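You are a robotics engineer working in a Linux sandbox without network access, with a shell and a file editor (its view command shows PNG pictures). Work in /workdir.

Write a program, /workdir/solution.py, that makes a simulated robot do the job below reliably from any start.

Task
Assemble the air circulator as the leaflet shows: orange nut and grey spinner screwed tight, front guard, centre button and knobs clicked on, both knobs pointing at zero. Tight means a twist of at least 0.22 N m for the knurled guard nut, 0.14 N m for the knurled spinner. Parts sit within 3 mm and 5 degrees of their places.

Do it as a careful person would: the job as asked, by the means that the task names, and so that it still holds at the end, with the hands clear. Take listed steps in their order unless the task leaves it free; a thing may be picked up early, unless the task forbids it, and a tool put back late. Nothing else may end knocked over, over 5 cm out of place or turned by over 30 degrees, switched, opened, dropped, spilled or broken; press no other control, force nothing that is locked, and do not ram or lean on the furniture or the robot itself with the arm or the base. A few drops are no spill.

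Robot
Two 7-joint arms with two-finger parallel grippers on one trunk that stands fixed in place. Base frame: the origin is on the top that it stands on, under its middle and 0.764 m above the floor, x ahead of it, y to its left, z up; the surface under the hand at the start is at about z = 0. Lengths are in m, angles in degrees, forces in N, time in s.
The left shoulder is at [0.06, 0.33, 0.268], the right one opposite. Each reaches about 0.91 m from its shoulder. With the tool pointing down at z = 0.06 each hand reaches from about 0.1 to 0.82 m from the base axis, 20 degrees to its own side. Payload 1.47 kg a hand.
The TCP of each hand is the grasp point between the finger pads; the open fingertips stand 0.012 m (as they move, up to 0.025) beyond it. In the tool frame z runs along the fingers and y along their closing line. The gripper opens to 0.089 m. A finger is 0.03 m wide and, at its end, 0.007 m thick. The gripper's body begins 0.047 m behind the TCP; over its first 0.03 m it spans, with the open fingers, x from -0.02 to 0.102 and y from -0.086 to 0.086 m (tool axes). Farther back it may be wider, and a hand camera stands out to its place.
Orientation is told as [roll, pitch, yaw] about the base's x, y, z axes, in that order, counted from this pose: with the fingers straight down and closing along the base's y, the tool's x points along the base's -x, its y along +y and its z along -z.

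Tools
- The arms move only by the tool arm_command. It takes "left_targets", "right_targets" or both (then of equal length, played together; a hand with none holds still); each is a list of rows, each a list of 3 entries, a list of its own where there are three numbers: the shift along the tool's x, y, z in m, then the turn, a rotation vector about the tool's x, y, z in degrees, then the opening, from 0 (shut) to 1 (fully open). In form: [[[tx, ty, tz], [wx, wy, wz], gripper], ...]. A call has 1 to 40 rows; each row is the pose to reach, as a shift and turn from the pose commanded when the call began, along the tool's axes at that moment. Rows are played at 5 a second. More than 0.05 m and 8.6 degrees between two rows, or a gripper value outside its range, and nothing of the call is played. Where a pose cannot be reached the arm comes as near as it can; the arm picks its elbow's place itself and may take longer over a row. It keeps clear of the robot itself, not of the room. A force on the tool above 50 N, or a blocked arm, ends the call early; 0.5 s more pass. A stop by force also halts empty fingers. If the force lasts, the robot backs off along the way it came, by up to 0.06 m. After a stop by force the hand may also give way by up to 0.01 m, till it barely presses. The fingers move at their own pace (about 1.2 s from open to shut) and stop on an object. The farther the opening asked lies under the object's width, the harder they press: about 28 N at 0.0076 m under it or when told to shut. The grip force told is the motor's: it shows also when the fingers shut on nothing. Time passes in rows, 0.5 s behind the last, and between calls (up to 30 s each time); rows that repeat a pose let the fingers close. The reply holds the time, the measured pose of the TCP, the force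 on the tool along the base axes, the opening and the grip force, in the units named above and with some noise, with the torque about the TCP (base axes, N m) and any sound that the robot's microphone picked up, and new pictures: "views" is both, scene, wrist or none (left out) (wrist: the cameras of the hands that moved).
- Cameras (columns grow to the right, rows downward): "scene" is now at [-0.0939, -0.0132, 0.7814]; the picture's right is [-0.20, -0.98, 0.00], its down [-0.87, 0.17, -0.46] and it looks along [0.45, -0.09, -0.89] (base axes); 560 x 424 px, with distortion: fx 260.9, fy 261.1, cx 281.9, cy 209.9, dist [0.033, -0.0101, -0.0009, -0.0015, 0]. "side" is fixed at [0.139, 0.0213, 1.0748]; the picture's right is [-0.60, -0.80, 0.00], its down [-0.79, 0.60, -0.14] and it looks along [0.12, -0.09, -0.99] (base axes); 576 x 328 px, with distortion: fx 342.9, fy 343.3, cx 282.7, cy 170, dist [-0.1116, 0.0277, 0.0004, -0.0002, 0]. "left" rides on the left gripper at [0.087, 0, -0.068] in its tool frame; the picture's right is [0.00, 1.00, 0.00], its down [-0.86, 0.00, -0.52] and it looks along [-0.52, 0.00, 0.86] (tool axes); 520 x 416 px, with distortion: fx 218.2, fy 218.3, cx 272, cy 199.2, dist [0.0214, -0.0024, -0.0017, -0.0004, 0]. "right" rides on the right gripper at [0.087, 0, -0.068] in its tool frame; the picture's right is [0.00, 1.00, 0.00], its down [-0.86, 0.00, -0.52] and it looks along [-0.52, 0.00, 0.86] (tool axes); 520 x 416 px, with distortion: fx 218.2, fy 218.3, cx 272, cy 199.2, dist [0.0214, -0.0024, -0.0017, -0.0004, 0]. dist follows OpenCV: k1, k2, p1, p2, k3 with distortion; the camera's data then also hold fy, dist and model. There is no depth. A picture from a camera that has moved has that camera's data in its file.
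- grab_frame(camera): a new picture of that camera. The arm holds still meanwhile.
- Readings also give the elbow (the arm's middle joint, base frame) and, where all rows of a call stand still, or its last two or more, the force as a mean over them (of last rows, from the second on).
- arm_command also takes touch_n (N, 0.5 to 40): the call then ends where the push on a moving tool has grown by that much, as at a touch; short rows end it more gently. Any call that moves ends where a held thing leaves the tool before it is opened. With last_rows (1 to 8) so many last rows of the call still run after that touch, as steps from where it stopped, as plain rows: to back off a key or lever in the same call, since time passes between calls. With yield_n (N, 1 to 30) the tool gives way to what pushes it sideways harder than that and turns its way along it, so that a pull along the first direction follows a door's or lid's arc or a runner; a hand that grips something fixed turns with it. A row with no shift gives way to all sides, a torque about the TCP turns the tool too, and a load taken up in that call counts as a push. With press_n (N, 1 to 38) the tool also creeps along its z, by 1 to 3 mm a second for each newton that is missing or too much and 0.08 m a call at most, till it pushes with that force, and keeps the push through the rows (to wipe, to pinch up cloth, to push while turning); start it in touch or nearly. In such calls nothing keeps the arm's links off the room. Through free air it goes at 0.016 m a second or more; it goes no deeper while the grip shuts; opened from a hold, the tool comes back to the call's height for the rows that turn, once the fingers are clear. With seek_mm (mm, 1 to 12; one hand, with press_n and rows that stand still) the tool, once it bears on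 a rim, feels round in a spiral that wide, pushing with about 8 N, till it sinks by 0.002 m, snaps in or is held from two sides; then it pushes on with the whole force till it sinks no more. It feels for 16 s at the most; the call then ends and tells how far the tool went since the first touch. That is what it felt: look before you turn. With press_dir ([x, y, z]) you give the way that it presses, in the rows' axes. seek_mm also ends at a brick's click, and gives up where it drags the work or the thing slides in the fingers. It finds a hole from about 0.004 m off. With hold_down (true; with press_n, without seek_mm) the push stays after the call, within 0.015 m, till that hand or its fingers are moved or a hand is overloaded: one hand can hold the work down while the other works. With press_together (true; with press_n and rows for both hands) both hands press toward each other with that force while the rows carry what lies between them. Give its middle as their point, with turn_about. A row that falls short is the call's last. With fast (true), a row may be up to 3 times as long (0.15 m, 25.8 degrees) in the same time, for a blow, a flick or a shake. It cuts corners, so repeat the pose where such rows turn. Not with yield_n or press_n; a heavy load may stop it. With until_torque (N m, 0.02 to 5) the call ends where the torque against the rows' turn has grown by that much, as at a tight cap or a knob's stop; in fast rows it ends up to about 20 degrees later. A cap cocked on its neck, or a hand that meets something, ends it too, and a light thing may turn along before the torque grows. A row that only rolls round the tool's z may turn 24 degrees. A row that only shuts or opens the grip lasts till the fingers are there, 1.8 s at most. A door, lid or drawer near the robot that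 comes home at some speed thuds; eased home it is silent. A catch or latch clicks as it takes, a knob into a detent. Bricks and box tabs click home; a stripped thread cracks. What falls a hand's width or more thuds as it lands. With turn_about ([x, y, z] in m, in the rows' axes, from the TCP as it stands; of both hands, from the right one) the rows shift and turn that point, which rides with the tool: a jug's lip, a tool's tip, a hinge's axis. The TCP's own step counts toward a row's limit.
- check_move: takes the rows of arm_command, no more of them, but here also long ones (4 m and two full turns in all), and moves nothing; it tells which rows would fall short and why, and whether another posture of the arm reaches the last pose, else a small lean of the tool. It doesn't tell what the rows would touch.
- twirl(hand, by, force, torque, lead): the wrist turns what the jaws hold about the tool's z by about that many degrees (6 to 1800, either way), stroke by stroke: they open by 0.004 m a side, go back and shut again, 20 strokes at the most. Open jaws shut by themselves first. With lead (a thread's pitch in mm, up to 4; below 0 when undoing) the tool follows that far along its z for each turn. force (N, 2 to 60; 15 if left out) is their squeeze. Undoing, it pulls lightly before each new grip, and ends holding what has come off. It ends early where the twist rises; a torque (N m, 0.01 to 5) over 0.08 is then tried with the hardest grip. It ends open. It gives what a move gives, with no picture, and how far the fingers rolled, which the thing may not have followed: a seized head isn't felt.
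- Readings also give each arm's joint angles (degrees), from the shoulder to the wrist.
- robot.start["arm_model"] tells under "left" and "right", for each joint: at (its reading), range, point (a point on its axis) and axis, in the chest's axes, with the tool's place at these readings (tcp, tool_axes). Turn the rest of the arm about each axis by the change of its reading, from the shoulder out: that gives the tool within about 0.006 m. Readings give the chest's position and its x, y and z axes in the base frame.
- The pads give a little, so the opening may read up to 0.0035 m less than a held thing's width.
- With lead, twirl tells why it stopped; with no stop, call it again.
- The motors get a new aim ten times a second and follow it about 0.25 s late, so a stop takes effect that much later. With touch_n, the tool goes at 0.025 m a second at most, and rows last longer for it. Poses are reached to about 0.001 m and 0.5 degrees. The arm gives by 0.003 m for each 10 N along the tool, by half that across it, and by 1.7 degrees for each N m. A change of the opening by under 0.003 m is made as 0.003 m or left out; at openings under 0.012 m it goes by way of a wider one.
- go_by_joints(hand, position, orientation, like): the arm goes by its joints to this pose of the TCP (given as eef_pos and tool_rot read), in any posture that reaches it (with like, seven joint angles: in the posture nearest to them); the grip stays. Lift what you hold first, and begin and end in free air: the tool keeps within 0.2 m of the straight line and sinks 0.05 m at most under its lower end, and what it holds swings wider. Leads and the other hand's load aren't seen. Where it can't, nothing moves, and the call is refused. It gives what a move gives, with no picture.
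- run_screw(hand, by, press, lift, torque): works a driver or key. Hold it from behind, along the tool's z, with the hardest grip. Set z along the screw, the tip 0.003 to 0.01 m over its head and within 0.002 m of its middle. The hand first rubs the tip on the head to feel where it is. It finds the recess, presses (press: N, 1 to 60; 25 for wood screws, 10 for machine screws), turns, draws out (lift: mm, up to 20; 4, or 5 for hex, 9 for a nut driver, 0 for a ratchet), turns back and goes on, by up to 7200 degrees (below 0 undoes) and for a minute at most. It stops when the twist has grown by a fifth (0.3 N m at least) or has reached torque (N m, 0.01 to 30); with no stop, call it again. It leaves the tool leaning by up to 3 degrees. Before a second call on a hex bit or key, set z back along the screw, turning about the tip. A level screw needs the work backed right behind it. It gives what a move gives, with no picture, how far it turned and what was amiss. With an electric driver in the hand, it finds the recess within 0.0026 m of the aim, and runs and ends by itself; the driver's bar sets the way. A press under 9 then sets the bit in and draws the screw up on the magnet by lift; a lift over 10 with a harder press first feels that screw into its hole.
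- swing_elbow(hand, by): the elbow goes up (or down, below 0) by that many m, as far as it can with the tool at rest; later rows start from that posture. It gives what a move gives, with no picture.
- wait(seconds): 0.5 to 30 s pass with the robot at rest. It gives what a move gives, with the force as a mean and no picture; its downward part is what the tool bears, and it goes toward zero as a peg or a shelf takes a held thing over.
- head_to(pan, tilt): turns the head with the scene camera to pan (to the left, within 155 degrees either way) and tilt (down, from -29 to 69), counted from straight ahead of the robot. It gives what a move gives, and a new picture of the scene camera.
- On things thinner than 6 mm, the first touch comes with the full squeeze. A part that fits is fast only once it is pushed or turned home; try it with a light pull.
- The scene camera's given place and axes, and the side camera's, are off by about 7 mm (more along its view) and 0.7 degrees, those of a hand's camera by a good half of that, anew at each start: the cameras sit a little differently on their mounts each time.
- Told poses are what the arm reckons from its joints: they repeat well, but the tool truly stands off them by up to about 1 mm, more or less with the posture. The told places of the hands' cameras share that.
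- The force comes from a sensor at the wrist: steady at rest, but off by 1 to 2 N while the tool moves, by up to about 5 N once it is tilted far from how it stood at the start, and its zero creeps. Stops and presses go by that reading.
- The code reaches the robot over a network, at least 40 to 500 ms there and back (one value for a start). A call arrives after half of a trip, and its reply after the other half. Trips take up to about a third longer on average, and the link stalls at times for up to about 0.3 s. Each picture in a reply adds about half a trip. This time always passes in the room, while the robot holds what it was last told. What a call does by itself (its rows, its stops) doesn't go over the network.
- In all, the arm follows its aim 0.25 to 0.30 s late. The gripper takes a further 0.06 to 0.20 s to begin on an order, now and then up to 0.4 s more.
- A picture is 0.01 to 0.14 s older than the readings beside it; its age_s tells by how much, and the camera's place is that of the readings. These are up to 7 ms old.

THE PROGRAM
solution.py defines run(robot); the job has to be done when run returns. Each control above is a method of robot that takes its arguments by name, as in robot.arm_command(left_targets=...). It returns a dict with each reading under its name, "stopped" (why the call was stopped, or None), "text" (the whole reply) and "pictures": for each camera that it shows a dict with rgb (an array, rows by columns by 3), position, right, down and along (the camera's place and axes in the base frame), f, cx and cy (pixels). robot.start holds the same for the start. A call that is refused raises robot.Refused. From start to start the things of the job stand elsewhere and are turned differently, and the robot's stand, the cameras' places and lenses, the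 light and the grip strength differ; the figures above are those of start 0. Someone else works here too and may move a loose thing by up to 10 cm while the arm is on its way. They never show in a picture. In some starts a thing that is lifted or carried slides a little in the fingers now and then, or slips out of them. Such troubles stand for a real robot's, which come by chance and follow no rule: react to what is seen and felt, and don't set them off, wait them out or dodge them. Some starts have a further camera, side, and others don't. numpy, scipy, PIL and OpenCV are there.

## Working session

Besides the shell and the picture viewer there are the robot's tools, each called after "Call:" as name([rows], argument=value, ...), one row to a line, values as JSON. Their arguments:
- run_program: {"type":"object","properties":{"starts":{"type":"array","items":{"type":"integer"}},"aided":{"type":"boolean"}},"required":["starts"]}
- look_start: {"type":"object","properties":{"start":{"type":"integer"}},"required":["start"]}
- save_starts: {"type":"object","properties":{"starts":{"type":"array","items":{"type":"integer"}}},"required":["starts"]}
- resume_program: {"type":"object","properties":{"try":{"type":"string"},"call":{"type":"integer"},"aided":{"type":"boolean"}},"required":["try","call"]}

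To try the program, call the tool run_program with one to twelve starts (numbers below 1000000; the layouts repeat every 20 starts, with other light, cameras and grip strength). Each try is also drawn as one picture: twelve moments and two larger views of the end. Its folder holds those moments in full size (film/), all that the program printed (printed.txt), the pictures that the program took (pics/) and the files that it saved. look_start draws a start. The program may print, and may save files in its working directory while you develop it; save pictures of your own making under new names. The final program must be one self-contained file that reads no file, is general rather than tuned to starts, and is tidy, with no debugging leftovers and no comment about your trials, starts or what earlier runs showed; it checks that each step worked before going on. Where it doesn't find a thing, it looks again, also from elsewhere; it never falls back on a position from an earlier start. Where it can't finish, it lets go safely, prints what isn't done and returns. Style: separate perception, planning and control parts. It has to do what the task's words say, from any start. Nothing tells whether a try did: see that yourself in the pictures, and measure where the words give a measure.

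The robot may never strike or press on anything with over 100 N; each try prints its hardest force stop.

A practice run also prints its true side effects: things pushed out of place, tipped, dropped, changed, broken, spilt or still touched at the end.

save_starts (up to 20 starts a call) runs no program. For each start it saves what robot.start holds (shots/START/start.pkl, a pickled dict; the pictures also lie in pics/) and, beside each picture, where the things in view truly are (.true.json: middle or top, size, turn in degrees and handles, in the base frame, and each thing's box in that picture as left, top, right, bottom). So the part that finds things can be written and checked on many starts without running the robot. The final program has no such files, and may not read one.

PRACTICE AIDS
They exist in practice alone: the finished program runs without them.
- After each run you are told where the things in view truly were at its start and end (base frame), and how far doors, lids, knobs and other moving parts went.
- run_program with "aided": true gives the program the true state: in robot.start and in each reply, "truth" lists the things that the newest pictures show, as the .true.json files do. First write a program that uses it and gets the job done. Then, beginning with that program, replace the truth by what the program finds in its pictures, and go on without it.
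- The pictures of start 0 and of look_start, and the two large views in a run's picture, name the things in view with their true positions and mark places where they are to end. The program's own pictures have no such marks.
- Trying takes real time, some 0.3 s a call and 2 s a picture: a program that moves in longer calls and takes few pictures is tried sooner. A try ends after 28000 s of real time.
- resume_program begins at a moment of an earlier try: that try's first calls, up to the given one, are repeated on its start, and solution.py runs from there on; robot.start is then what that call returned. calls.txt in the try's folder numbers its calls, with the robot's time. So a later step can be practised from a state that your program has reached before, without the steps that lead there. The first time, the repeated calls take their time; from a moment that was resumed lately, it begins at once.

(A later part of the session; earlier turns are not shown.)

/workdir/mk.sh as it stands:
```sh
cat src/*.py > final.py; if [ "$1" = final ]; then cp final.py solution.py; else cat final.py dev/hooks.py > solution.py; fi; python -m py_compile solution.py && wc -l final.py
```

```bash
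cd /workdir && sed -n 1684,1750p runs/070_start36/log.txt | cut -c1-210; echo; sed -n 1017,1095p runs/070_start35/log.txt | cut -c1-170 | grep -v look
```

```text
        PASS centre button [0.378  0.0299 0.024 ] right 50.0 5.244492348963574e-05
2602.0 l centre:park.travel.travel arm_co4  [0.3774 0.0296 0.2907] h71.7 l-0.0 F[0.5 0.3 0.5] Mz0.02 g0.0888 q3 3
2604.1 l centre:park.travel.travel go_by_  [0.4426 0.1436 0.3093] h72.8 l-0.1 F[0.2 0.2 0.3] Mz0.03 g0.0888 q3 -1
2605.5 l centre:park.travel.travel go_by_  [0.4706 0.271  0.3277] h74.0 l-0.0 F[ 0.6 -0.2  0.7] Mz0.03 g0.0888 q3 0
2606.8 l centre:park.travel.travel go_by_  [0.4578 0.3955 0.3462] h75.3 l0.0 F[0.3 0.1 0.9] Mz0.03 g0.0888 q3 0
2608.9 l centre:park.travel.travel go_by_  [0.4102 0.5079 0.3635] h76.4 l-0.2 F[-0.1  0.1  0.9] Mz0.02 g0.0888 q3 -0
2610.2 l centre:park.travel.travel go_by_  [0.3315 0.5987 0.3827] h77.6 l-0.1 F[ 0.4 -0.1  0.7] Mz0.03 g0.0888 q3 -1
2611.6 l centre:park.travel.travel go_by_  [0.2313 0.6576 0.4012] h78.7 l-0.1 F[0.4 0.  1.1] Mz0.03 g0.0888 q3 -1
2613.1 l centre:park.travel.travel go_by_  [0.1228 0.6842 0.42  ] h79.8 l-0.1 F[0.6 0.  1. ] Mz0.03 g0.0888 q3 -2
2614.5 r centre:grasp.travel.travel go_by_  [ 0.2269 -0.6674  0.3991] h-63.9 l0.1 F[ 1.3 -0.6  0.6] Mz-0.03 g0.0599 q3 0
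2616.6 r centre:grasp.travel.travel go_by_  [ 0.3212 -0.6198  0.3773] h-47.8 l0.2 F[ 1.1 -0.8  0.6] Mz-0.03 g0.0599 q3 0
2618.0 r centre:grasp.travel.travel go_by_  [ 0.4048 -0.5433  0.3554] h-31.1 l0.3 F[ 1.1 -0.7  0.5] Mz-0.02 g0.0599 q3 0
2619.4 r centre:grasp.travel.travel go_by_  [ 0.4644 -0.4436  0.3345] h-14.9 l-0.2 F[ 1.  -0.8  0.2] Mz-0.02 g0.0599 q3 -0
2620.8 r centre:grasp.travel.travel go_by_  [ 0.4943 -0.3267  0.3123] h1.1 l-0.0 F[ 1.1 -0.9  0.4] Mz-0.04 g0.0599 q3 0
2622.1 r centre:grasp.travel.travel go_by_  [ 0.4907 -0.2016  0.291 ] h17.5 l0.2 F[ 1.2 -0.4  0.2] Mz-0.02 g0.0599 q3 -1
2624.2 r centre:grasp.travel.travel go_by_  [ 0.4535 -0.0812  0.2693] h33.7 l-0.1 F[ 1.1 -0.9  0.4] Mz-0.02 g0.0599 q3 7
2625.7 r centre:grasp.travel.travel go_by_  [0.3778 0.0297 0.2479] h49.8 l-0.1 F[ 0.9 -0.6  0.1] Mz-0.03 g0.0599 q3 16
2628.3 r centre:grasp.travel.travel arm_co5  [0.3784 0.0297 0.1435] h50.3 l0.1 F[ 1.2 -0.9  0.8] Mz-0.04 g0.0599 q3 16
2629.7 r centre:turn_over.grasp.close_on arm_co3  [0.3777 0.0305 0.0783] h49.7 l-0.1 F[ 1.3 -0.8  0.5] Mz-0.03 g0.0599 q3 15
2632.1 r centre:grasp.close_on.feel arm_co8  [0.3781 0.0298 0.0433] h50.2 l0.3 F[ 1.1 -0.7  0.3] Mz-0.02 g0.0599 q3 14
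2633.9 r centre:turn_over.grasp.close_on arm_co1  [0.3781 0.0298 0.0435] h50.2 l0.3 F[ 1.2 -0.8  0.7] Mz-0.02 g0.0365 q3 14
       look 178_centre_grasp.pkl held est-true [ 0.1    -1.2     0.2711] tilt 180 yaw -61.8
2635.4 r centre:turn_over.lift.feel arm_co2  [0.3779 0.0298 0.0489] h50.2 l0.3 F[ 1.  -0.7  0.2] Mz-0.03 g0.0365 q3 15
2636.5 r centre:bring_back.turn_over.lift arm_co1  [0.3781 0.03   0.0436] h50.3 l0.3 F[ 1.  -0.7  0.4] Mz-0.03 g0.0365 q3 14
2637.4 r centre:bring_back.turn_over.lift arm_co1  [0.3783 0.0297 0.056 ] h50.2 l0.2 F[ 1.1 -0.8  0.2] Mz-0.04 g0.0365 q3 15
2639.3 r centre:turn_over.travel.travel go_by_  [ 0.3803 -0.0212  0.0583] h85.9 l-0.0 F[ 0.9 -0.7  0.3] Mz-0.02 g0.0365 q3 0
2641.5 r centre:turn_over.travel.travel arm_co7  [ 0.3805 -0.0215  0.3373] h85.9 l0.1 F[ 1.1 -0.7  0.2] Mz-0.03 g0.0365 q3 2
2642.7 r centre:turn_over.travel.travel go_by_  [ 0.3805 -0.0269  0.3375] h90.0 l-0.0 F[ 1.  -0.8  0.4] Mz-0.03 g0.0365 q3 2
2644.1 r centre:turn_over.travel.travel go_by_  [ 0.3802 -0.0266  0.3377] h90.2 l-23.5 F[ 1.3 -1.4  1.3] Mz0.04 g0.0365 q3 0
2645.7 r centre:turn_over.travel.travel go_by_  [ 0.3805 -0.0265  0.3374] h90.1 l-47.0 F[ 1.1 -1.9  1.2] Mz0.06 g0.0365 q3 -0
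2647.2 r centre:turn_over.travel.travel go_by_  [ 0.3808 -0.0261  0.338 ] h90.1 l-70.4 F[ 0.9 -2.2  2. ] Mz0.03 g0.0365 q3 -0
2648.6 r centre:turn_over.travel.travel go_by_  [ 0.3803 -0.0267  0.3378] h90.0 l-94.1 F[ 0.4 -2.1  1. ] Mz-0.07 g0.0365 q3 -1
2651.0 l centre:retrieve.bring_back.turn_over arm_co1  [0.1226 0.684  0.4197] h79.8 l-0.0 F[0.1 0.2 1.1] Mz0.02 g0.0599 q3 -2
2652.6 l centre:turn_over.travel.travel go_by_  [0.2469 0.6367 0.4063] h45.8 l-0.0 F[ 0.1 -0.2  0.7] Mz0.02 g0.0599 q3 -1
2654.0 l centre:turn_over.travel.travel go_by_  [0.345  0.5473 0.3919] h12.0 l0.3 F[ 0.7 -0.1  0.9] Mz0.02 g0.0599 q3 0
2655.6 l centre:turn_over.travel.travel go_by_  [0.4039 0.429  0.3788] h-22.2 l0.1 F[0.2 0.3 0.8] Mz0.03 g0.0599 q3 -0
2657.1 l centre:turn_over.travel.travel go_by_  [0.416  0.2978 0.3647] h-55.9 l0.2 F[0.1 0.2 1.1] Mz0.02 g0.0599 q3 -0
2658.7 l centre:turn_over.travel.travel go_by_  [0.3795 0.1704 0.3519] h-90.0 l-0.0 F[ 0.4 -0.2  1. ] Mz0.02 g0.0599 q3 0
2660.1 l centre:turn_over.travel.travel go_by_  [0.3796 0.1706 0.3523] h-90.0 l-21.5 F[0.3 0.2 0.5] Mz0.01 g0.0599 q3 -1
2661.5 l centre:turn_over.travel.travel go_by_  [0.3798 0.1707 0.352 ] h-90.0 l-43.1 F[ 0.3 -0.2  0.6] Mz-0.01 g0.0599 q3 1
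2662.9 l centre:turn_over.travel.travel go_by_  [0.3802 0.1708 0.3518] h-89.9 l-64.7 F[ 0.3 -0.3  0.6] Mz-0.02 g0.0599 q3 -0
2664.1 l centre:turn_over.travel.travel go_by_  [0.3797 0.1717 0.3518] h-89.9 l-85.9 F[0.4 0.1 0.9] Mz-0.04 g0.0599 q3 -1
2666.2 l centre:retrieve.bring_back.turn_over arm_co6  [0.3798 0.0457 0.3422] h-90.2 l-85.9 F[ 0.1 -0.1  1.2] Mz0.0 g0.0599 q3 12
2669.4 l centre:bring_back.turn_over.feel arm_co12  [0.3808 0.0216 0.3416] h-90.1 l-85.9 F[ 0.1 -0.7  0.7] Mz0.01 g0.0599 q3 15
2671.0 l centre:retrieve.bring_back.turn_over arm_co1  [0.38   0.0227 0.3411] h-90.0 l-86.2 F[-1.8  0.3  1.3] Mz0.19 g0.0367 q3 15
2672.4 r centre:retrieve.bring_back.turn_over arm_co1  [ 0.3804 -0.0264  0.3376] h89.8 l-94.0 F[ 0.5 -2.   1.7] Mz-0.08 g0.0599 q3 -1
2674.4 r centre:retrieve.bring_back.turn_over arm_co6  [ 0.3803 -0.1767  0.3274] h90.0 l-94.0 F[ 0.4 -2.2  2.2] Mz-0.09 g0.0599 q3 -17
2675.7 r centre:park.travel.travel go_by_  [ 0.3809 -0.1768  0.3274] h89.8 l-70.4 F[ 0.7 -1.9  2.2] Mz0.01 g0.0599 q3 -1
2677.0 r centre:park.travel.travel go_by_  [ 0.3806 -0.1765  0.3278] h90.0 l-47.1 F[ 1.2 -1.9  2.2] Mz0.06 g0.0599 q3 -1
2678.4 r centre:park.travel.travel go_by_  [ 0.38   -0.1765  0.3279] h89.9 l-23.3 F[ 1.2 -1.5  1.5] Mz0.02 g0.0599 q3 0
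2679.9 r centre:park.travel.travel go_by_  [ 0.3807 -0.1764  0.3271] h90.1 l0.1 F[ 0.9 -0.8  0.5] Mz-0.02 g0.0599 q3 0
2682.2 r centre:park.travel.travel go_by_  [ 0.4156 -0.3018  0.3461] h56.1 l-0.0 F[ 1.  -0.6  0.4] Mz-0.02 g0.0599 q3 -0
2683.6 r centre:park.travel.travel go_by_  [ 0.4021 -0.4323  0.3652] h21.9 l-0.2 F[ 1.3 -1.   0.5] Mz-0.02 g0.0599 q3 -1
2685.0 r centre:park.travel.travel go_by_  [ 0.3426 -0.5492  0.3826] h-12.2 l0.0 F[ 0.9 -0.9  0.6] Mz-0.02 g0.0599 q3 -0
2686.4 r centre:park.travel.travel go_by_  [ 0.2445 -0.637   0.4012] h-46.3 l0.2 F[ 0.7 -0.9  0.7] Mz-0.02 g0.0599 q3 -2
2688.7 r centre:park.travel.travel go_by_  [ 0.1233 -0.6841  0.4199] h-79.9 l-0.0 F[ 1.3 -0.7  0.6] Mz-0.02 g0.0599 q3 -2
2690.2 l centre:put_down.travel.travel go_by_  [0.3802 0.0232 0.3407] h-89.9 l-64.8 F[0.  0.1 0.6] Mz0.02 g0.0367 q3 0
2691.8 l centre:put_down.travel.travel go_by_  [0.38   0.0229 0.3414] h-90.2 l-43.2 F[ 0.3 -0.3  1. ] Mz-0.01 g0.0367 q3 -0
2693.3 l centre:put_down.travel.travel go_by_  [0.3797 0.0225 0.3416] h-89.8 l-21.5 F[0.4 0.2 0.7] Mz-0.01 g0.0367 q3 1
2694.7 l centre:put_down.travel.travel go_by_  [0.38   0.0224 0.3409] h-89.9 l-0.1 F[ 0.3 -0.2  0.8] Mz0.02 g0.0367 q3 2
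2695.8 l centre:put_down.travel.travel go_by_  [0.3799 0.0223 0.3406] h-85.0 l-0.2 F[-0.1  0.   0.8] Mz0.03 g0.0367 q3 2
2698.2 l centre:put_down.travel.travel arm_co8  [0.379  0.0228 0.0533] h-85.0 l-0.2 F[0.2 0.3 0.8] Mz0.03 g0.0367 q3 3
2700.1 l centre:put_down.travel.travel go_by_  [0.376  0.0229 0.053 ] h-40.0 l-0.2 F[0.3 0.  0.6] Mz0.02 g0.0367 q3 -1
2702.6 l centre:free.put_down.feel arm_co9  [0.3765 0.0217 0.0379] h-40.0 l0.1 F[0.4 0.  1.7] Mz0.02 g0.0367 q3 -1 stopped in row 9 (left hand): the force on the tool changed by as much as was asked; the comman
2704.0 l centre:free.put_down.let_go arm_co1  [0.3765 0.0217 0.0378] h-40.0 l0.1 F[0.3 0.  1.4] Mz0.02 g0.0537 q3 -1
2705.4 l centre:free.put_down.let_go arm_co3  [0.3766 0.022  0.0786] h-40.1 l0.3 F[0.1 0.1 0.7] Mz0.02 g0.0537 q3 -1
        STATE 1392

        PASS spinner [0.41   0.0409 0.029 ] left 200.0 0.3583033070287479
1448.5 r spinner:park.travel.travel arm_co5  [0.4091 0.0399 0.3198] h161.7 l-0.1 F[ 0.3 -0.2  0.5] Mz0.04 g0.0887 q3 7
1450.6 r spinner:park.travel.travel go_by_  [ 0.4806 -0.0777  0.3327] h131.7 l-0.0 F[0.6 0.  0.5] Mz0.05 g0.0887 q3 -1
1451.8 r spinner:park.travel.travel go_by_  [ 0.5144 -0.2079  0.3443] h100.9 l-0.2 F[ 0.3 -0.3  0.2] Mz0.04 g0.0887 q3 -8
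1454.0 r spinner:park.travel.travel go_by_  [ 0.5128 -0.3357  0.3575] h71.2 l-0.1 F[-0.1 -0.2  0.6] Mz0.04 g0.0887 q3 0
1455.2 r spinner:park.travel.travel go_by_  [ 0.476  -0.4545  0.3695] h40.5 l-0.2 F[ 0.2 -0.1  0.4] Mz0.04 g0.0887 q3 -1
1456.5 r spinner:park.travel.travel go_by_  [ 0.4101 -0.5536  0.3829] h10.6 l-0.1 F[ 0.7 -0.1  0.6] Mz0.04 g0.0887 q3 -1
1457.7 r spinner:park.travel.travel go_by_  [ 0.3233 -0.6264  0.395 ] h-19.7 l-0.2 F[ 0.2 -0.4  0.2] Mz0.04 g0.0887 q3 -2
1458.9 r spinner:park.travel.travel go_by_  [ 0.2246 -0.6705  0.4072] h-49.7 l-0.1 F[0.3 0.  0.6] Mz0.04 g0.0887 q3 -1
1460.9 r spinner:park.travel.travel go_by_  [ 0.1231 -0.6846  0.4199] h-79.8 l-0.1 F[0.5 0.  0.6] Mz0.04 g0.0887 q3 -2
1463.1 l spinner:grasp.travel.travel go_by_  [0.2287 0.6627 0.4019] h45.9 l0.1 F[-0.3  0.1  0. ] Mz-0.01 g0.0551 q3 -0
1465.2 l spinner:grasp.travel.travel go_by_  [0.3293 0.6073 0.3848] h11.7 l0.2 F[-0.4  0.  -0.3] Mz-0.02 g0.0551 q3 -1
1466.6 l spinner:grasp.travel.travel go_by_  [0.4109 0.5221 0.3671] h-22.9 l0.3 F[-0.1  0.3 -0.2] Mz-0.02 g0.0551 q3 -0
1468.7 l spinner:grasp.travel.travel go_by_  [0.464  0.4145 0.3505] h-57.0 l0.2 F[-0.3 -0.4 -0.1] Mz-0.01 g0.0551 q3 -0
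1469.9 l spinner:grasp.travel.travel go_by_  [0.485  0.2898 0.3324] h-91.7 l-0.1 F[-0.3  0.  -0.4] Mz-0.02 g0.0551 q3 0
1471.2 l spinner:grasp.travel.travel go_by_  [0.4663 0.1616 0.3151] h-126.1 l0.0 F[ 0.3 -0.1 -0.1] Mz-0.02 g0.0551 q3 2
1472.5 l spinner:grasp.travel.travel go_by_  [0.4094 0.041  0.2982] h-160.2 l-0.0 F[-0.2 -0.2 -0.3] Mz-0.02 g0.0551 q3 10
1475.4 l spinner:grasp.travel.travel arm_co7  [0.4107 0.0404 0.1472] h-159.9 l-0.1 F[-0.2 -0.2  0.1] Mz-0.01 g0.0551 q3 10
1476.7 l spinner:turn_over.grasp.close_on arm_co3  [0.4101 0.041  0.0825] h-159.9 l-0.0 F[-0.4  0.   0.4] Mz-0.02 g0.0551 q3 10
1479.0 l spinner:grasp.close_on.feel arm_co8  [0.4101 0.0409 0.0484] h-159.9 l0.2 F[-0.2  0.1 -0.2] Mz-0.03 g0.0551 q3 10
1480.5 l spinner:turn_over.grasp.close_on arm_co1  [0.41   0.041  0.0483] h-159.9 l0.2 F[-0.3  0.  -0.1] Mz-0.02 g0.0279 q3 10
1481.7 l spinner:turn_over.lift.feel arm_co2  [0.4106 0.0409 0.0547] h-159.9 l0.2 F[-0.4 -0.1 -0.5] Mz-0.02 g0.0279 q3 10
1482.6 l spinner:bring_back.turn_over.lift arm_co1  [0.4095 0.0406 0.0482] h-159.9 l0.2 F[-0.3 -0.1  1.5] Mz-0.03 g0.0279 q3 10
1483.5 l spinner:bring_back.turn_over.lift arm_co1  [0.4099 0.0414 0.0594] h-159.9 l-0.0 F[-0.2  0.2 -0.2] Mz-0.02 g0.0279 q3 10
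1484.7 l spinner:turn_over.travel.travel go_by_  [0.404  0.0383 0.0633] h-145.9 l-0.0 F[-0.4  0.1 -0.1] Mz-0.01 g0.0279 q3 -1
1485.7 l spinner:turn_over.travel.travel arm_co2  [0.4042 0.0387 0.1229] h-146.0 l0.1 F[ 0.1 -0.7 -0.2] Mz-0.01 g0.0279 q3 -1
1487.6 l spinner:turn_over.travel.travel go_by_  [0.3829 0.0297 0.1234] h-97.0 l0.1 F[-0.1 -0.1 -0.4] Mz-0.02 g0.0279 q3 -0
1489.5 l spinner:turn_over.travel.travel arm_co6  [0.3834 0.0301 0.3371] h-97.1 l0.2 F[ 0.5 -0.5  0.1] Mz-0.02 g0.0279 q3 1
1490.5 l spinner:turn_over.travel.travel go_by_  [0.3801 0.0285 0.3375] h-90.0 l0.2 F[-0.2 -0.1 -0.4] Mz-0.01 g0.0279 q3 1
1491.8 l spinner:turn_over.travel.travel go_by_  [0.3805 0.0283 0.3371] h-89.9 l-21.1 F[-0.2 -1.  -0.1] Mz-0.01 g0.0279 q3 0
1493.2 l spinner:turn_over.travel.travel go_by_  [0.3803 0.0281 0.3373] h-89.9 l-42.9 F[ 0.  -1.8 -0.3] Mz-0.01 g0.0279 q3 -0
1494.7 l spinner:turn_over.travel.travel go_by_  [0.3805 0.0285 0.3374] h-89.7 l-64.4 F[-0.9 -1.7  0.5] Mz0.12 g0.0279 q3 -0
1496.0 l spinner:turn_over.travel.travel go_by_  [0.3804 0.029  0.3382] h-89.8 l-86.2 F[-1.9 -2.   1.1] Mz0.26 g0.0279 q3 -0
1498.3 r spinner:retrieve.bring_back.turn_over arm_co1  [ 0.1223 -0.6844  0.42  ] h-79.8 l-0.1 F[ 0.3 -0.2  0.7] Mz0.05 g0.0547 q3 -2
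1500.4 r spinner:turn_over.travel.travel go_by_  [ 0.2457 -0.6375  0.4008] h-45.8 l-0.0 F[0.2 0.  0.7] Mz0.04 g0.0547 q3 -2
1501.7 r spinner:turn_over.travel.travel go_by_  [ 0.3446 -0.5482  0.3816] h-11.9 l0.1 F[0.5 0.  0.7] Mz0.05 g0.0547 q3 0
1503.1 r spinner:turn_over.travel.travel go_by_  [ 0.404  -0.4292  0.3621] h22.2 l-0.2 F[ 0.2 -0.1  0.2] Mz0.04 g0.0547 q3 -1
1505.2 r spinner:turn_over.travel.travel go_by_  [ 0.4166 -0.2987  0.343 ] h56.0 l-0.1 F[0.  0.1 0.2] Mz0.04 g0.0547 q3 -0
1506.5 r spinner:turn_over.travel.travel go_by_  [ 0.3801 -0.1704  0.324 ] h90.2 l0.1 F[0.1 0.  0.5] Mz0.04 g0.0547 q3 0
1508.7 r spinner:turn_over.travel.travel go_by_  [ 0.38   -0.1704  0.3239] h90.2 l-23.5 F[0.1 0.1 0.8] Mz0.04 g0.0547 q3 -1
1510.1 r spinner:turn_over.travel.travel go_by_  [ 0.38   -0.1702  0.3237] h90.1 l-47.2 F[-0.5  0.1  0.6] Mz-0.02 g0.0547 q3 -1
1511.3 r spinner:turn_over.travel.travel go_by_  [ 0.3804 -0.1696  0.3235] h89.9 l-70.4 F[-0.7  0.3  1.3] Mz-0.08 g0.0547 q3 -1
1512.5 r spinner:turn_over.travel.travel go_by_  [ 0.3802 -0.1703  0.3234] h89.9 l-93.9 F[-0.9  0.4  1.4] Mz-0.09 g0.0547 q3 -1
1514.4 r spinner:retrieve.bring_back.turn_over arm_co6  [ 0.379  -0.0451  0.3338] h90.0 l-93.9 F[-1.1  0.6  2. ] Mz-0.13 g0.0547 q3 12
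1517.5 r spinner:bring_back.turn_over.feel arm_co12  [ 0.3805 -0.0207  0.3332] h90.0 l-94.4 F[-1.2  0.3  1.8] Mz-0.14 g0.0547 q3 14
1519.2 r spinner:retrieve.bring_back.turn_over arm_co1  [ 0.3801 -0.021   0.3336] h90.0 l-94.3 F[-2.9  0.   1.8] Mz-0.42 g0.0296 q3 14
1520.7 l spinner:retrieve.bring_back.turn_over arm_co1  [0.3801 0.0287 0.3378] h-90.2 l-86.2 F[-1.6 -1.8  1.2] Mz0.22 g0.0551 q3 -0
1522.8 l spinner:retrieve.bring_back.turn_over arm_co7  [0.3796 0.1787 0.3482] h-90.0 l-86.1 F[-1.7 -1.9  1.2] Mz0.24 g0.0551 q3 -18
1524.0 l spinner:park.travel.travel go_by_  [0.3803 0.1793 0.3481] h-90.0 l-64.6 F[-1.  -1.8  0.7] Mz0.12 g0.0551 q3 -1
1525.3 l spinner:park.travel.travel go_by_  [0.3799 0.1784 0.3484] h-89.9 l-43.1 F[-0.1 -1.5 -0.3] Mz-0.01 g0.0551 q3 0
1526.6 l spinner:park.travel.travel go_by_  [0.3799 0.1786 0.3487] h-89.8 l-21.6 F[-0.1 -1.  -0.1] Mz-0.01 g0.0551 q3 -1
1527.9 l spinner:park.travel.travel go_by_  [0.3802 0.1788 0.3484] h-90.1 l0.0 F[-0.3 -0.4 -0.6] Mz-0.02 g0.0551 q3 0
1530.0 l spinner:park.travel.travel go_by_  [0.4142 0.3031 0.3624] h-56.0 l-0.0 F[-0.1 -0.2 -0.3] Mz-0.02 g0.0551 q3 -0
1531.3 l spinner:park.travel.travel go_by_  [0.4007 0.4333 0.3774] h-22.0 l-0.1 F[-0.4 -0.1 -0.1] Mz-0.02 g0.0551 q3 -1
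1532.6 l spinner:park.travel.travel go_by_  [0.3418 0.5493 0.3915] h12.0 l-0.2 F[-0.2 -0.2 -0.2] Mz-0.03 g0.0551 q3 -0
1534.7 l spinner:park.travel.travel go_by_  [0.2453 0.6368 0.4059] h45.8 l-0.1 F[-0.1  0.  -0.4] Mz-0.03 g0.0551 q3 -2
1536.0 l spinner:park.travel.travel go_by_  [0.1221 0.6838 0.4195] h80.1 l-0.0 F[-0.5 -0.4 -0.5] Mz-0.03 g0.0551 q3 -2
1537.5 r spinner:put_down.travel.travel go_by_  [ 0.3808 -0.0208  0.3342] h89.9 l-70.6 F[-0.5  0.1  1.6] Mz-0.04 g0.0296 q3 0
1538.9 r spinner:put_down.travel.travel go_by_  [ 0.3805 -0.0207  0.3339] h90.0 l-47.1 F[-0.8  0.4  1. ] Mz-0.04 g0.0296 q3 -0
1540.4 r spinner:put_down.travel.travel go_by_  [ 0.3803 -0.0207  0.3331] h90.0 l-23.6 F[-0.1  0.1  0.6] Mz0.03 g0.0296 q3 0
1541.7 r spinner:put_down.travel.travel go_by_  [ 0.38   -0.0207  0.3337] h90.2 l0.1 F[-0.2 -0.2  0.8] Mz0.05 g0.0296 q3 1
1542.8 r spinner:put_down.travel.travel go_by_  [ 0.3831 -0.0145  0.3336] h96.4 l0.1 F[ 0.1 -0.1  0.3] Mz0.04 g0.0296 q3 1
1544.3 r spinner:put_down.travel.travel arm_co4  [ 0.3833 -0.0144  0.1898] h96.3 l-0.0 F[ 0.1 -0.2  0.5] Mz0.05 g0.0296 q3 2
1545.3 r spinner:put_down.travel.travel go_by_  [ 0.3864 -0.0081  0.19  ] h101.9 l0.0 F[ 0.2 -0.1  0.3] Mz0.04 g0.0296 q3 2
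1546.4 r spinner:put_down.travel.travel arm_co2  [ 0.3861 -0.0092  0.1443] h102.4 l0.1 F[ 0.1 -0.2  0.5] Mz0.05 g0.0296 q3 2
1547.8 r spinner:put_down.travel.travel go_by_  [0.4009 0.0214 0.1447] h132.0 l0.1 F[ 0.1 -0.1  0.4] Mz0.04 g0.0296 q3 5
1548.9 r spinner:put_down.travel.travel arm_co2  [0.4012 0.021  0.1   ] h131.8 l-0.0 F[ 0.1 -0.2  0.5] Mz0.04 g0.0296 q3 2
1550.0 r spinner:put_down.travel.travel go_by_  [0.4074 0.0335 0.0996] h144.0 l-0.0 F[ 0.2 -0.1  0.5] Mz0.04 g0.0296 q3 -1
1550.9 r spinner:put_down.travel.travel arm_co1  [0.4069 0.0335 0.0698] h144.0 l-0.0 F[ 0.4 -0.4  0.1] Mz0.04 g0.0296 q3 -0
1551.9 r spinner:put_down.travel.travel go_by_  [0.4101 0.0396 0.0697] h149.9 l-0.0 F[ 0.3 -0.5  0.4] Mz0.04 g0.0296 q3 1
1552.8 r spinner:put_down.travel.travel arm_co1  [0.4087 0.04   0.0549] h150.1 l-0.0 F[ 0.1 -0.1  0.5] Mz0.04 g0.0296 q3 1
1555.3 r spinner:free.put_down.feel arm_co10  [0.4099 0.0395 0.0398] h150.1 l0.0 F[ 0.1 -0.2  0.6] Mz0.05 g0.0296 q3 1 stopped in row 10 (right hand): the force on the to
1556.6 r spinner:free.put_down.let_go arm_co1  [0.4099 0.0394 0.0397] h150.1 l-0.0 F[ 0.1 -0.4  0.6] Mz0.05 g0.0459 q3 1
1557.9 r spinner:free.put_down.let_go arm_co3  [0.4097 0.0386 0.0798] h150.1 l0.0 F[ 0.1 -0.3  0.4] Mz0.04 g0.0459 q3 2
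        STATE 916
```

```bash
cd /workdir && sed -i "s/^INJECT = {}; FLIP = .*/FLIP = set()/" dev/hooks.py && sed -n 3,7p dev/hooks.py && sh mk.sh && cp -r src src_071
```

```text
# ---- development hooks ----
import pickle, sys, time, traceback, os
INJECT = {'knob': 0.5, 'rear guard': 0.3, 'guard nut': 0.4, 'rotor': 0.5, 'spinner': 0.7, 'front guard': 0.6, 'centre button': 0.8}; UNTIL = None
FLIP = set()
np.set_printoptions(precision=4, suppress=True, linewidth=220)
2245 final.py
```

Call:
run_program(starts=[500,502,504,505,509,510,512,513,514,515,518,519], aided=true)

```text
start 500: the program ran to its end; ended at 849 s after 465 calls; force stops 0; side effects: none; picture: runs/071_start500/film.png
truly, at the start (base frame, m): fan motor stand middle [0.272, -0.108, 0.082], turned -90.0 degrees; rear fan guard middle [0.361, 0.167, 0.032], turned -90.0 degrees; fan rotor middle [0.205, 0.054, 0.022], turned -90.0 degrees; knurled guard nut middle [0.305, -0.233, 0.015], turned -90.0 degrees; knurled spinner middle [0.21, -0.232, 0.019], turned -90.0 degrees; front fan guard middle [0.359, -0.378, 0.038], turned -90.0 degrees; centre button middle [0.204, -0.307, 0.017], turned -90.0 degrees; fan control knob middle [0.206, 0.183, 0.018], turned -90.0 degrees; fan control knob middle [0.204, -0.397, 0.018], turned -90.0 degrees; spray bottle trigger middle [0.617, -0.666, 0.225], turned to -0.0 degrees (shut 0.0, open 20.0); air circulator leaflet middle [0.593, -0.021, 0.133], turned -91.0 degrees; rubber mallet middle [0.31, -0.6, 0.029], turned 6.0 degrees; air circulator kit board middle [0.295, -0.108, 0.005], turned -90.0 degrees; tape measure middle [0.57, -0.325, 0.033], turned -60.0 degrees; sponge middle [0.63, -0.53, 0.016]; left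 tool box catch middle [0.512, -0.777, 0.132], turned to 0.0 degrees (shut 0.0, open 100.0)
truly, at the end (base frame, m): fan motor stand middle [0.272, -0.106, 0.082], turned -90.0 degrees; rear fan guard middle [0.31, -0.105, 0.122], turned 170.0 degrees; fan rotor middle [0.306, -0.108, 0.131], turned -121.0 degrees; knurled guard nut middle [0.31, -0.106, 0.108], turned -143.0 degrees; knurled spinner middle [0.154, -0.274, 0.019], turned -96.0 degrees; front fan guard middle [0.359, -0.378, 0.038], turned -90.0 degrees; centre button middle [0.303, -0.257, 0.017], turned 19.0 degrees; fan control knob middle [0.203, -0.075, 0.046], turned -91.0 degrees; fan control knob middle [0.203, -0.137, 0.046], turned -89.0 degrees; right tool box catch middle [0.288, -0.777, 0.132], turned to 0.0 degrees (shut 0.0, open 100.0); tool box lid middle [0.4, -0.887, 0.166], turned to -0.0 degrees (shut 0.0, open 105.0); white side panel middle [0.402, 0.607, 0.107], turned -77.0 degrees; yellow t-shirt middle [0.026, -0.777, 0.011], its own corners (two of the hem, then the upper outer ends) [[0.136, -0.75, 0.013], [0.135, -0.825, 0.008], [0.056, -0.844, 0.009], [0.055, -0.714, 0.011]], the middle of its top edge [0.138, -0.773, 0.009], 29% lying open; white side panel middle [0.364, 0.861, 0.116], turned -80.0 degrees; clear screwdriver middle [0.233, 0.654, 0.006], turned -87.0 degrees
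truly, parts that move: spray bottle trigger turns from 0 (shut) to 20 (open) degrees: -0 at the start, -0 to -0 on the way, -0 at the end; left tool box catch turns from 0 (shut) to 100 (open) degrees: 0 at the start, 0 to 0 on the way, 0 at the end; tool box lid turns from 0 (shut) to 105 (open) degrees: -0 at the start, -0 to -0 on the way, -0 at the end; right tool box catch turns from 0 (shut) to 100 (open) degrees: 0 at the start, 0 to 0 on the way, 0 at the end
Mishap: the spinner has moved.
Mishap: the spinner has moved.
Mishap: no hand can bring the spinner to the stand.
Mishap: the spinner is out of reach.
Mishap: the spinner is out of reach.
Not done: the spinner is not mounted; the front guard is not mounted; the centre button is not mounted.
cpu 64 real 1049 calls 384 looks 80

start 502: the program ran to its end; ended at 2691 s after 1297 calls; force stops 0; side effects: none; picture: runs/071_start502/film.png
truly, at the start (base frame, m): fan motor stand middle [0.276, 0.07, 0.082], turned -90.0 degrees; rear fan guard middle [0.362, 0.345, 0.032], turned -90.0 degrees; fan rotor middle [0.207, 0.231, 0.022], turned -90.0 degrees; knurled guard nut middle [0.31, -0.055, 0.015], turned -90.0 degrees; knurled spinner middle [0.215, -0.056, 0.019], turned -90.0 degrees; front fan guard middle [0.366, -0.2, 0.038], turned -90.0 degrees; centre button middle [0.211, -0.131, 0.017], turned -90.0 degrees; fan control knob middle [0.207, 0.359, 0.018], turned -90.0 degrees; fan control knob middle [0.212, -0.221, 0.018], turned -90.0 degrees; air circulator leaflet middle [0.586, 0.144, 0.133], turned -90.0 degrees; air circulator kit board middle [0.299, 0.07, 0.005], turned -90.0 degrees; tape measure middle [0.57, -0.125, 0.033], turned -60.0 degrees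; rubber mallet middle [0.31, -0.4, 0.029], turned 6.0 degrees; spray bottle trigger middle [0.617, -0.466, 0.225], turned to -0.0 degrees (shut 0.0, open 20.0)
truly, at the end (base frame, m): fan motor stand middle [0.278, 0.067, 0.082], turned -91.0 degrees; rear fan guard middle [0.318, 0.066, 0.122], turned 152.0 degrees; fan rotor middle [0.313, 0.067, 0.131], turned -148.0 degrees; knurled guard nut middle [0.317, 0.066, 0.108], turned 136.0 degrees; knurled spinner middle [0.317, 0.066, 0.154], turned -12.0 degrees; front fan guard middle [0.318, 0.066, 0.167], turned -52.0 degrees; centre button middle [0.318, 0.066, 0.195], turned -52.0 degrees; fan control knob middle [0.21, 0.099, 0.046], turned -89.0 degrees; fan control knob middle [0.21, 0.037, 0.046], turned -91.0 degrees; right tool box catch middle [0.288, -0.577, 0.132], turned to 0.0 degrees (shut 0.0, open 100.0); tool box lid middle [0.4, -0.687, 0.166], turned to -0.0 degrees (shut 0.0, open 105.0); yellow t-shirt middle [0.026, -0.577, 0.011], its own corners (two of the hem, then the upper outer ends) [[0.136, -0.55, 0.013], [0.135, -0.625, 0.008], [0.056, -0.644, 0.009], [0.056, -0.514, 0.011]], the middle of its top edge [0.138, -0.573, 0.009], 29% lying open; white side panel middle [0.402, 0.807, 0.107], turned -77.0 degrees
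truly, parts that move: spray bottle trigger turns from 0 (shut) to 20 (open) degrees: -0 at the start, -0 to -0 on the way, -0 at the end; left tool box catch turns from 0 (shut) to 100 (open) degrees: 0 at the start, 0 to 0 on the way, 0 at the end; right tool box catch turns from 0 (shut) to 100 (open) degrees: 0 at the start, 0 to 0 on the way, 0 at the end; tool box lid turns from 0 (shut) to 105 (open) degrees: -0 at the start, -0 to -0 on the way, -0 at the end
Mishap: the knob slipped out of the fingers.
Mishap: the knob was dropped on purpose.
Mishap: the knob has moved.
Mishap: the knob slipped out of the fingers.
Mishap: the knob has moved.
Mishap: the guard nut has moved.
Mishap: the guard nut has moved.
Mishap: the guard nut was dropped on purpose.
Mishap: the guard nut does not get tight.
Mishap: the rotor was dropped on purpose.
Mishap: the fingers did not close on the rotor.
Mishap: the fingers did not close on the rotor.
Mishap: the fingers did not close on the rotor.
Mishap: the front guard was dropped on purpose.
Mishap: the centre button was dropped on purpose.
The air circulator is assembled.
cpu 290 real 3290 calls 1092 looks 204

start 504: the program ran to its end; ended at 1215 s after 647 calls; force stops 0; side effects: none; picture: runs/071_start504/film.png
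truly, at the start (base frame, m): fan motor stand middle [0.274, 0.084, 0.082], turned -90.0 degrees; rear fan guard middle [0.364, 0.359, 0.032], turned -90.0 degrees; fan rotor middle [0.208, 0.246, 0.022], turned -90.0 degrees; knurled guard nut middle [0.306, -0.041, 0.015], turned -90.0 degrees; knurled spinner middle [0.211, -0.04, 0.019], turned -90.0 degrees; front fan guard middle [0.361, -0.186, 0.038], turned -90.0 degrees; centre button middle [0.206, -0.115, 0.017], turned -90.0 degrees; fan control knob middle [0.209, 0.375, 0.018], turned -90.0 degrees; fan control knob middle [0.206, -0.205, 0.018], turned -90.0 degrees; tape measure middle [0.57, -0.125, 0.033], turned -60.0 degrees; spray bottle trigger middle [0.617, -0.466, 0.225], turned to -0.0 degrees (shut 0.0, open 20.0); rubber mallet middle [0.31, -0.4, 0.029], turned 6.0 degrees; air circulator leaflet middle [0.583, 0.16, 0.133], turned -90.0 degrees; air circulator kit board middle [0.297, 0.084, 0.005], turned -90.0 degrees; sponge middle [0.63, -0.33, 0.016]; left tool box catch middle [0.512, -0.577, 0.132], turned to 0.0 degrees (shut 0.0, open 100.0)
truly, at the end (base frame, m): fan motor stand middle [0.275, 0.085, 0.082], turned -89.0 degrees; rear fan guard middle [0.314, 0.086, 0.122], turned -137.0 degrees; fan rotor middle [0.31, 0.083, 0.131], turned -101.0 degrees; knurled guard nut middle [0.314, 0.086, 0.108], turned -24.0 degrees; knurled spinner middle [0.314, 0.086, 0.154], turned -38.0 degrees; front fan guard middle [0.314, 0.086, 0.167], turned -61.0 degrees; centre button middle [0.314, 0.086, 0.195], turned -60.0 degrees; fan control knob middle [0.206, 0.115, 0.046], turned -87.0 degrees; fan control knob middle [0.207, 0.053, 0.046], turned -89.0 degrees; right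 tool box catch middle [0.288, -0.577, 0.132], turned to 0.0 degrees (shut 0.0, open 100.0); tool box lid middle [0.4, -0.687, 0.166], turned to -0.0 degrees (shut 0.0, open 105.0); yellow t-shirt middle [0.026, -0.577, 0.011], its own corners (two of the hem, then the upper outer ends) [[0.136, -0.55, 0.013], [0.135, -0.625, 0.008], [0.056, -0.644, 0.009], [0.056, -0.514, 0.011]], the middle of its top edge [0.138, -0.573, 0.009], 29% lying open; white side panel middle [0.402, 0.807, 0.107], turned -77.0 degrees
truly, parts that move: spray bottle trigger turns from 0 (shut) to 20 (open) degrees: -0 at the start, -0 to -0 on the way, -0 at the end; left tool box catch turns from 0 (shut) to 100 (open) degrees: 0 at the start, 0 to 0 on the way, 0 at the end; right tool box catch turns from 0 (shut) to 100 (open) degrees: 0 at the start, 0 to 0 on the way, 0 at the end; tool box lid turns from 0 (shut) to 105 (open) degrees: -0 at the start, -0 to -0 on the way, -0 at the end
Mishap: the rotor was dropped on purpose.
The air circulator is assembled.
cpu 42 real 1653 calls 549 looks 97

start 505: the program ran to its end; ended at 1738 s after 983 calls; force stops 0; side effects: none; picture: runs/071_start505/film.png
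truly, at the start (base frame, m): fan motor stand middle [0.322, 0.042, 0.082], turned -90.0 degrees; rear fan guard middle [0.412, 0.316, 0.032], turned -90.0 degrees; fan rotor middle [0.256, 0.204, 0.022], turned -90.0 degrees; knurled guard nut middle [0.354, -0.084, 0.015], turned -90.0 degrees; knurled spinner middle [0.259, -0.083, 0.019], turned -90.0 degrees; front fan guard middle [0.408, -0.229, 0.038], turned -90.0 degrees; centre button middle [0.254, -0.158, 0.017], turned -90.0 degrees; fan control knob middle [0.257, 0.332, 0.018], turned -90.0 degrees; fan control knob middle [0.253, -0.248, 0.018], turned -90.0 degrees; rubber mallet middle [0.36, -0.45, 0.029], turned 6.0 degrees; air circulator kit board middle [0.345, 0.041, 0.005], turned -90.0 degrees; tape measure middle [0.62, -0.175, 0.033], turned -60.0 degrees; air circulator leaflet middle [0.637, 0.103, 0.133], turned -91.0 degrees; spray bottle trigger middle [0.667, -0.516, 0.225], turned to -0.0 degrees (shut 0.0, open 20.0); right tool box catch middle [0.338, -0.627, 0.132], turned to 0.0 degrees (shut 0.0, open 100.0); sponge middle [0.68, -0.38, 0.016]
truly, at the end (base frame, m): fan motor stand middle [0.321, 0.038, 0.082], turned -90.0 degrees; rear fan guard middle [0.359, 0.037, 0.122], turned -135.0 degrees; fan rotor middle [0.355, 0.036, 0.131], turned -110.0 degrees; knurled guard nut middle [0.359, 0.038, 0.108], turned 59.0 degrees; knurled spinner middle [0.359, 0.038, 0.154], turned -55.0 degrees; front fan guard middle [0.471, -0.149, 0.037], turned 107.0 degrees; centre button middle [0.254, -0.158, 0.017], turned -90.0 degrees; fan control knob middle [0.252, 0.069, 0.046], turned -89.0 degrees; fan control knob middle [0.252, 0.007, 0.046], turned -90.0 degrees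; right tool box catch middle [0.338, -0.627, 0.132], turned to 0.0 degrees (shut 0.0, open 100.0); yellow t-shirt middle [0.076, -0.627, 0.011], its own corners (two of the hem, then the upper outer ends) [[0.186, -0.6, 0.013], [0.185, -0.675, 0.008], [0.106, -0.694, 0.009], [0.106, -0.564, 0.011]], the middle of its top edge [0.188, -0.623, 0.009], 29% lying open; tool box lid middle [0.45, -0.737, 0.166], turned to -0.0 degrees (shut 0.0, open 105.0)
truly, parts that move: spray bottle trigger turns from 0 (shut) to 20 (open) degrees: -0 at the start, -0 to -0 on the way, -0 at the end; right tool box catch turns from 0 (shut) to 100 (open) degrees: 0 at the start, 0 to 0 on the way, 0 at the end; left tool box catch turns from 0 (shut) to 100 (open) degrees: 0 at the start, 0 to 0 on the way, 0 at the end; tool box lid turns from 0 (shut) to 105 (open) degrees: -0 at the start, -0 to -0 on the way, -0 at the end
Mishap: the guard nut has moved.
Mishap: the guard nut has moved.
Mishap: the rotor was dropped on purpose.
Mishap: the spinner was dropped on purpose.
Moving the rotor to get at the spinner.
Mishap: the front guard was dropped on purpose.
Mishap: the front guard is out of reach.
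Mishap: the front guard is out of reach.
Not done: the front guard is not mounted; the centre button is not mounted.
cpu 179 real 2200 calls 836 looks 146

start 509: the program ran to its end; ended at 1418 s after 779 calls; force stops 0; side effects: none; picture: runs/071_start509/film.png
truly, at the start (base frame, m): fan motor stand middle [0.272, 0.07, 0.082], turned -90.0 degrees; rear fan guard middle [0.36, 0.345, 0.032], turned -90.0 degrees; fan rotor middle [0.204, 0.232, 0.022], turned -90.0 degrees; knurled guard nut middle [0.289, -0.038, 0.015], turned -171.0 degrees; knurled spinner middle [0.21, -0.055, 0.019], turned -90.0 degrees; front fan guard middle [0.36, -0.2, 0.038], turned -90.0 degrees; centre button middle [0.205, -0.13, 0.017], turned -90.0 degrees; fan control knob middle [0.205, 0.36, 0.018], turned -90.0 degrees; fan control knob middle [0.205, -0.22, 0.018], turned -90.0 degrees; air circulator leaflet middle [0.583, 0.148, 0.133], turned -91.0 degrees; tape measure middle [0.57, -0.125, 0.033], turned -60.0 degrees; air circulator kit board middle [0.295, 0.07, 0.005], turned -90.0 degrees; rubber mallet middle [0.31, -0.4, 0.029], turned 6.0 degrees; spray bottle trigger middle [0.617, -0.466, 0.225], turned to -0.0 degrees (shut 0.0, open 20.0)
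truly, at the end (base frame, m): fan motor stand middle [0.27, 0.07, 0.082], turned -91.0 degrees; rear fan guard middle [0.308, 0.069, 0.122], turned -139.0 degrees; fan rotor middle [0.31, 0.066, 0.131], turned -35.0 degrees; knurled guard nut middle [0.309, 0.069, 0.108], turned -98.0 degrees; knurled spinner middle [0.274, 0.01, 0.139], turned -26.0 degrees; front fan guard middle [0.36, -0.2, 0.038], turned -90.0 degrees; centre button middle [0.205, -0.13, 0.017], turned -90.0 degrees; fan control knob middle [0.201, 0.039, 0.046], turned -89.0 degrees; fan control knob middle [0.202, 0.101, 0.046], turned -91.0 degrees; right tool box catch middle [0.288, -0.577, 0.132], turned to 0.0 degrees (shut 0.0, open 100.0); tool box lid middle [0.4, -0.687, 0.166], turned to -0.0 degrees (shut 0.0, open 105.0); yellow t-shirt middle [0.026, -0.577, 0.011], its own corners (two of the hem, then the upper outer ends) [[0.136, -0.55, 0.013], [0.135, -0.625, 0.008], [0.056, -0.644, 0.009], [0.056, -0.514, 0.011]], the middle of its top edge [0.138, -0.573, 0.009], 29% lying open; white side panel middle [0.402, 0.807, 0.107], turned -77.0 degrees
truly, parts that move: spray bottle trigger turns from 0 (shut) to 20 (open) degrees: -0 at the start, -0 to -0 on the way, -0 at the end; left tool box catch turns from 0 (shut) to 100 (open) degrees: 0 at the start, 0 to 0 on the way, 0 at the end; right tool box catch turns from 0 (shut) to 100 (open) degrees: 0 at the start, 0 to 0 on the way, 0 at the end; tool box lid turns from 0 (shut) to 105 (open) degrees: -0 at the start, -0 to -0 on the way, -0 at the end
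Mishap: the rotor slipped out of the fingers.
Mishap: the rotor slipped out of the fingers.
Mishap: the spinner was dropped on purpose.
Moving the rotor to get at the spinner.
Mishap: the rotor is caught.
Mishap: the rotor is caught.
Mishap: the rotor is caught.
Mishap: the rotor is caught.
Mishap: the rotor is caught.
Mishap: the rotor is caught.
Not done: the rotor is not mounted; the spinner is not mounted; the front guard is not mounted; the centre button is not mounted.
cpu 223 real 1791 calls 627 looks 151

start 510: the program ran to its end; ended at 1567 s after 782 calls; force stops 0; side effects: none; picture: runs/071_start510/film.png
truly, at the start (base frame, m): fan motor stand middle [0.313, -0.17, 0.082], turned -89.0 degrees; rear fan guard middle [0.399, 0.106, 0.032], turned -89.0 degrees; fan rotor middle [0.244, -0.009, 0.022], turned -89.0 degrees; knurled guard nut middle [0.348, -0.294, 0.015], turned -89.0 degrees; knurled spinner middle [0.253, -0.296, 0.019], turned -89.0 degrees; front fan guard middle [0.405, -0.439, 0.038], turned -89.0 degrees; centre button middle [0.249, -0.371, 0.017], turned -89.0 degrees; fan control knob middle [0.243, 0.119, 0.018], turned -89.0 degrees; fan control knob middle [0.25, -0.461, 0.018], turned -89.0 degrees; air circulator kit board middle [0.337, -0.169, 0.005], turned -89.0 degrees; rubber mallet middle [0.36, -0.65, 0.029], turned 6.0 degrees; tape measure middle [0.62, -0.375, 0.033], turned -60.0 degrees; spray bottle trigger middle [0.667, -0.716, 0.225], turned to -0.0 degrees (shut 0.0, open 20.0); air circulator leaflet middle [0.643, -0.058, 0.133], turned -91.0 degrees
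truly, at the end (base frame, m): fan motor stand middle [0.311, -0.171, 0.082], turned -91.0 degrees; rear fan guard middle [0.349, -0.172, 0.122], turned -149.0 degrees; fan rotor middle [0.345, -0.172, 0.131], turned -139.0 degrees; knurled guard nut middle [0.349, -0.172, 0.108], turned 4.0 degrees; knurled spinner middle [0.349, -0.172, 0.154], turned -55.0 degrees; front fan guard middle [0.349, -0.172, 0.167], turned -36.0 degrees; centre button middle [0.349, -0.172, 0.195], turned 4.0 degrees; fan control knob middle [0.243, -0.139, 0.046], turned -91.0 degrees; fan control knob middle [0.241, -0.201, 0.046], turned -92.0 degrees; right tool box catch middle [0.338, -0.827, 0.132], turned to 0.0 degrees (shut 0.0, open 100.0); yellow t-shirt middle [0.077, -0.827, 0.011], its own corners (two of the hem, then the upper outer ends) [[0.186, -0.8, 0.013], [0.185, -0.875, 0.008], [0.106, -0.894, 0.009], [0.106, -0.764, 0.011]], the middle of its top edge [0.188, -0.823, 0.009], 29% lying open; white side panel middle [0.414, 0.812, 0.116], turned -80.0 degrees
truly, parts that move: spray bottle trigger turns from 0 (shut) to 20 (open) degrees: -0 at the start, -0 to -0 on the way, -0 at the end; right tool box catch turns from 0 (shut) to 100 (open) degrees: 0 at the start, 0 to 0 on the way, 0 at the end; left tool box catch turns from 0 (shut) to 100 (open) degrees: 0 at the start, 0 to 0 on the way, 0 at the end; tool box lid turns from 0 (shut) to 105 (open) degrees: -0 at the start, -0 to -0 on the way, -0 at the end
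Mishap: the knob was dropped on purpose.
Mishap: the knob has moved.
Mishap: the guard nut slipped out of the fingers.
Mishap: the rear guard was dropped on purpose.
Mishap: the rotor was dropped on purpose.
Mishap: the front guard was dropped on purpose.
Mishap: the centre button was dropped on purpose.
The air circulator is assembled.
cpu 143 real 1923 calls 639 looks 142

start 512: the program ran to its end; ended at 1437 s after 776 calls; force stops 0; side effects: none; picture: runs/071_start512/film.png
truly, at the start (base frame, m): fan motor stand middle [0.272, 0.07, 0.082], turned -90.0 degrees; rear fan guard middle [0.36, 0.345, 0.032], turned -90.0 degrees; fan rotor middle [0.204, 0.232, 0.022], turned -90.0 degrees; knurled guard nut middle [0.305, -0.055, 0.015], turned -90.0 degrees; knurled spinner middle [0.21, -0.055, 0.019], turned -90.0 degrees; front fan guard middle [0.36, -0.2, 0.038], turned -90.0 degrees; centre button middle [0.205, -0.13, 0.017], turned -90.0 degrees; fan control knob middle [0.205, 0.36, 0.018], turned -90.0 degrees; fan control knob middle [0.205, -0.22, 0.018], turned -90.0 degrees; air circulator leaflet middle [0.585, 0.15, 0.133], turned -90.0 degrees; spray bottle trigger middle [0.617, -0.466, 0.225], turned to -0.0 degrees (shut 0.0, open 20.0); air circulator kit board middle [0.295, 0.07, 0.005], turned -90.0 degrees; rubber mallet middle [0.31, -0.4, 0.029], turned 6.0 degrees; tape measure middle [0.57, -0.125, 0.033], turned -60.0 degrees; sponge middle [0.63, -0.33, 0.016]; left tool box catch middle [0.512, -0.577, 0.132], turned to 0.0 degrees (shut 0.0, open 100.0)
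truly, at the end (base frame, m): fan motor stand middle [0.271, 0.069, 0.082], turned -91.0 degrees; rear fan guard middle [0.31, 0.068, 0.122], turned -121.0 degrees; fan rotor middle [0.306, 0.067, 0.131], turned -122.0 degrees; knurled guard nut middle [0.31, 0.068, 0.108], turned -72.0 degrees; knurled spinner middle [0.31, 0.068, 0.154], turned -43.0 degrees; front fan guard middle [0.31, 0.068, 0.167], turned -105.0 degrees; centre button middle [0.31, 0.068, 0.195], turned -71.0 degrees; fan control knob middle [0.203, 0.101, 0.046], turned -90.0 degrees; fan control knob middle [0.203, 0.039, 0.046], turned -91.0 degrees; right tool box catch middle [0.288, -0.577, 0.132], turned to 0.0 degrees (shut 0.0, open 100.0); tool box lid middle [0.4, -0.687, 0.166], turned to -0.0 degrees (shut 0.0, open 105.0); yellow t-shirt middle [0.026, -0.577, 0.011], its own corners (two of the hem, then the upper outer ends) [[0.136, -0.55, 0.013], [0.135, -0.625, 0.008], [0.056, -0.644, 0.009], [0.056, -0.514, 0.011]], the middle of its top edge [0.138, -0.573, 0.009], 29% lying open; white side panel middle [0.402, 0.807, 0.107], turned -77.0 degrees
truly, parts that move: spray bottle trigger turns from 0 (shut) to 20 (open) degrees: -0 at the start, -0 to -0 on the way, -0 at the end; left tool box catch turns from 0 (shut) to 100 (open) degrees: 0 at the start, 0 to 0 on the way, 0 at the end; right tool box catch turns from 0 (shut) to 100 (open) degrees: 0 at the start, 0 to 0 on the way, 0 at the end; tool box lid turns from 0 (shut) to 105 (open) degrees: -0 at the start, -0 to -0 on the way, -0 at the end
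Mishap: the rear guard has moved.
Mishap: the rear guard has moved.
Mishap: the front guard was dropped on purpose.
Mishap: the centre button was dropped on purpose.
Mishap: the centre button is not where it was.
The air circulator is assembled.
cpu 106 real 1911 calls 650 looks 125

start 513: the program ran to its end; ended at 3050 s after 1896 calls; force stops 0; side effects: none; picture: runs/071_start513/film.png
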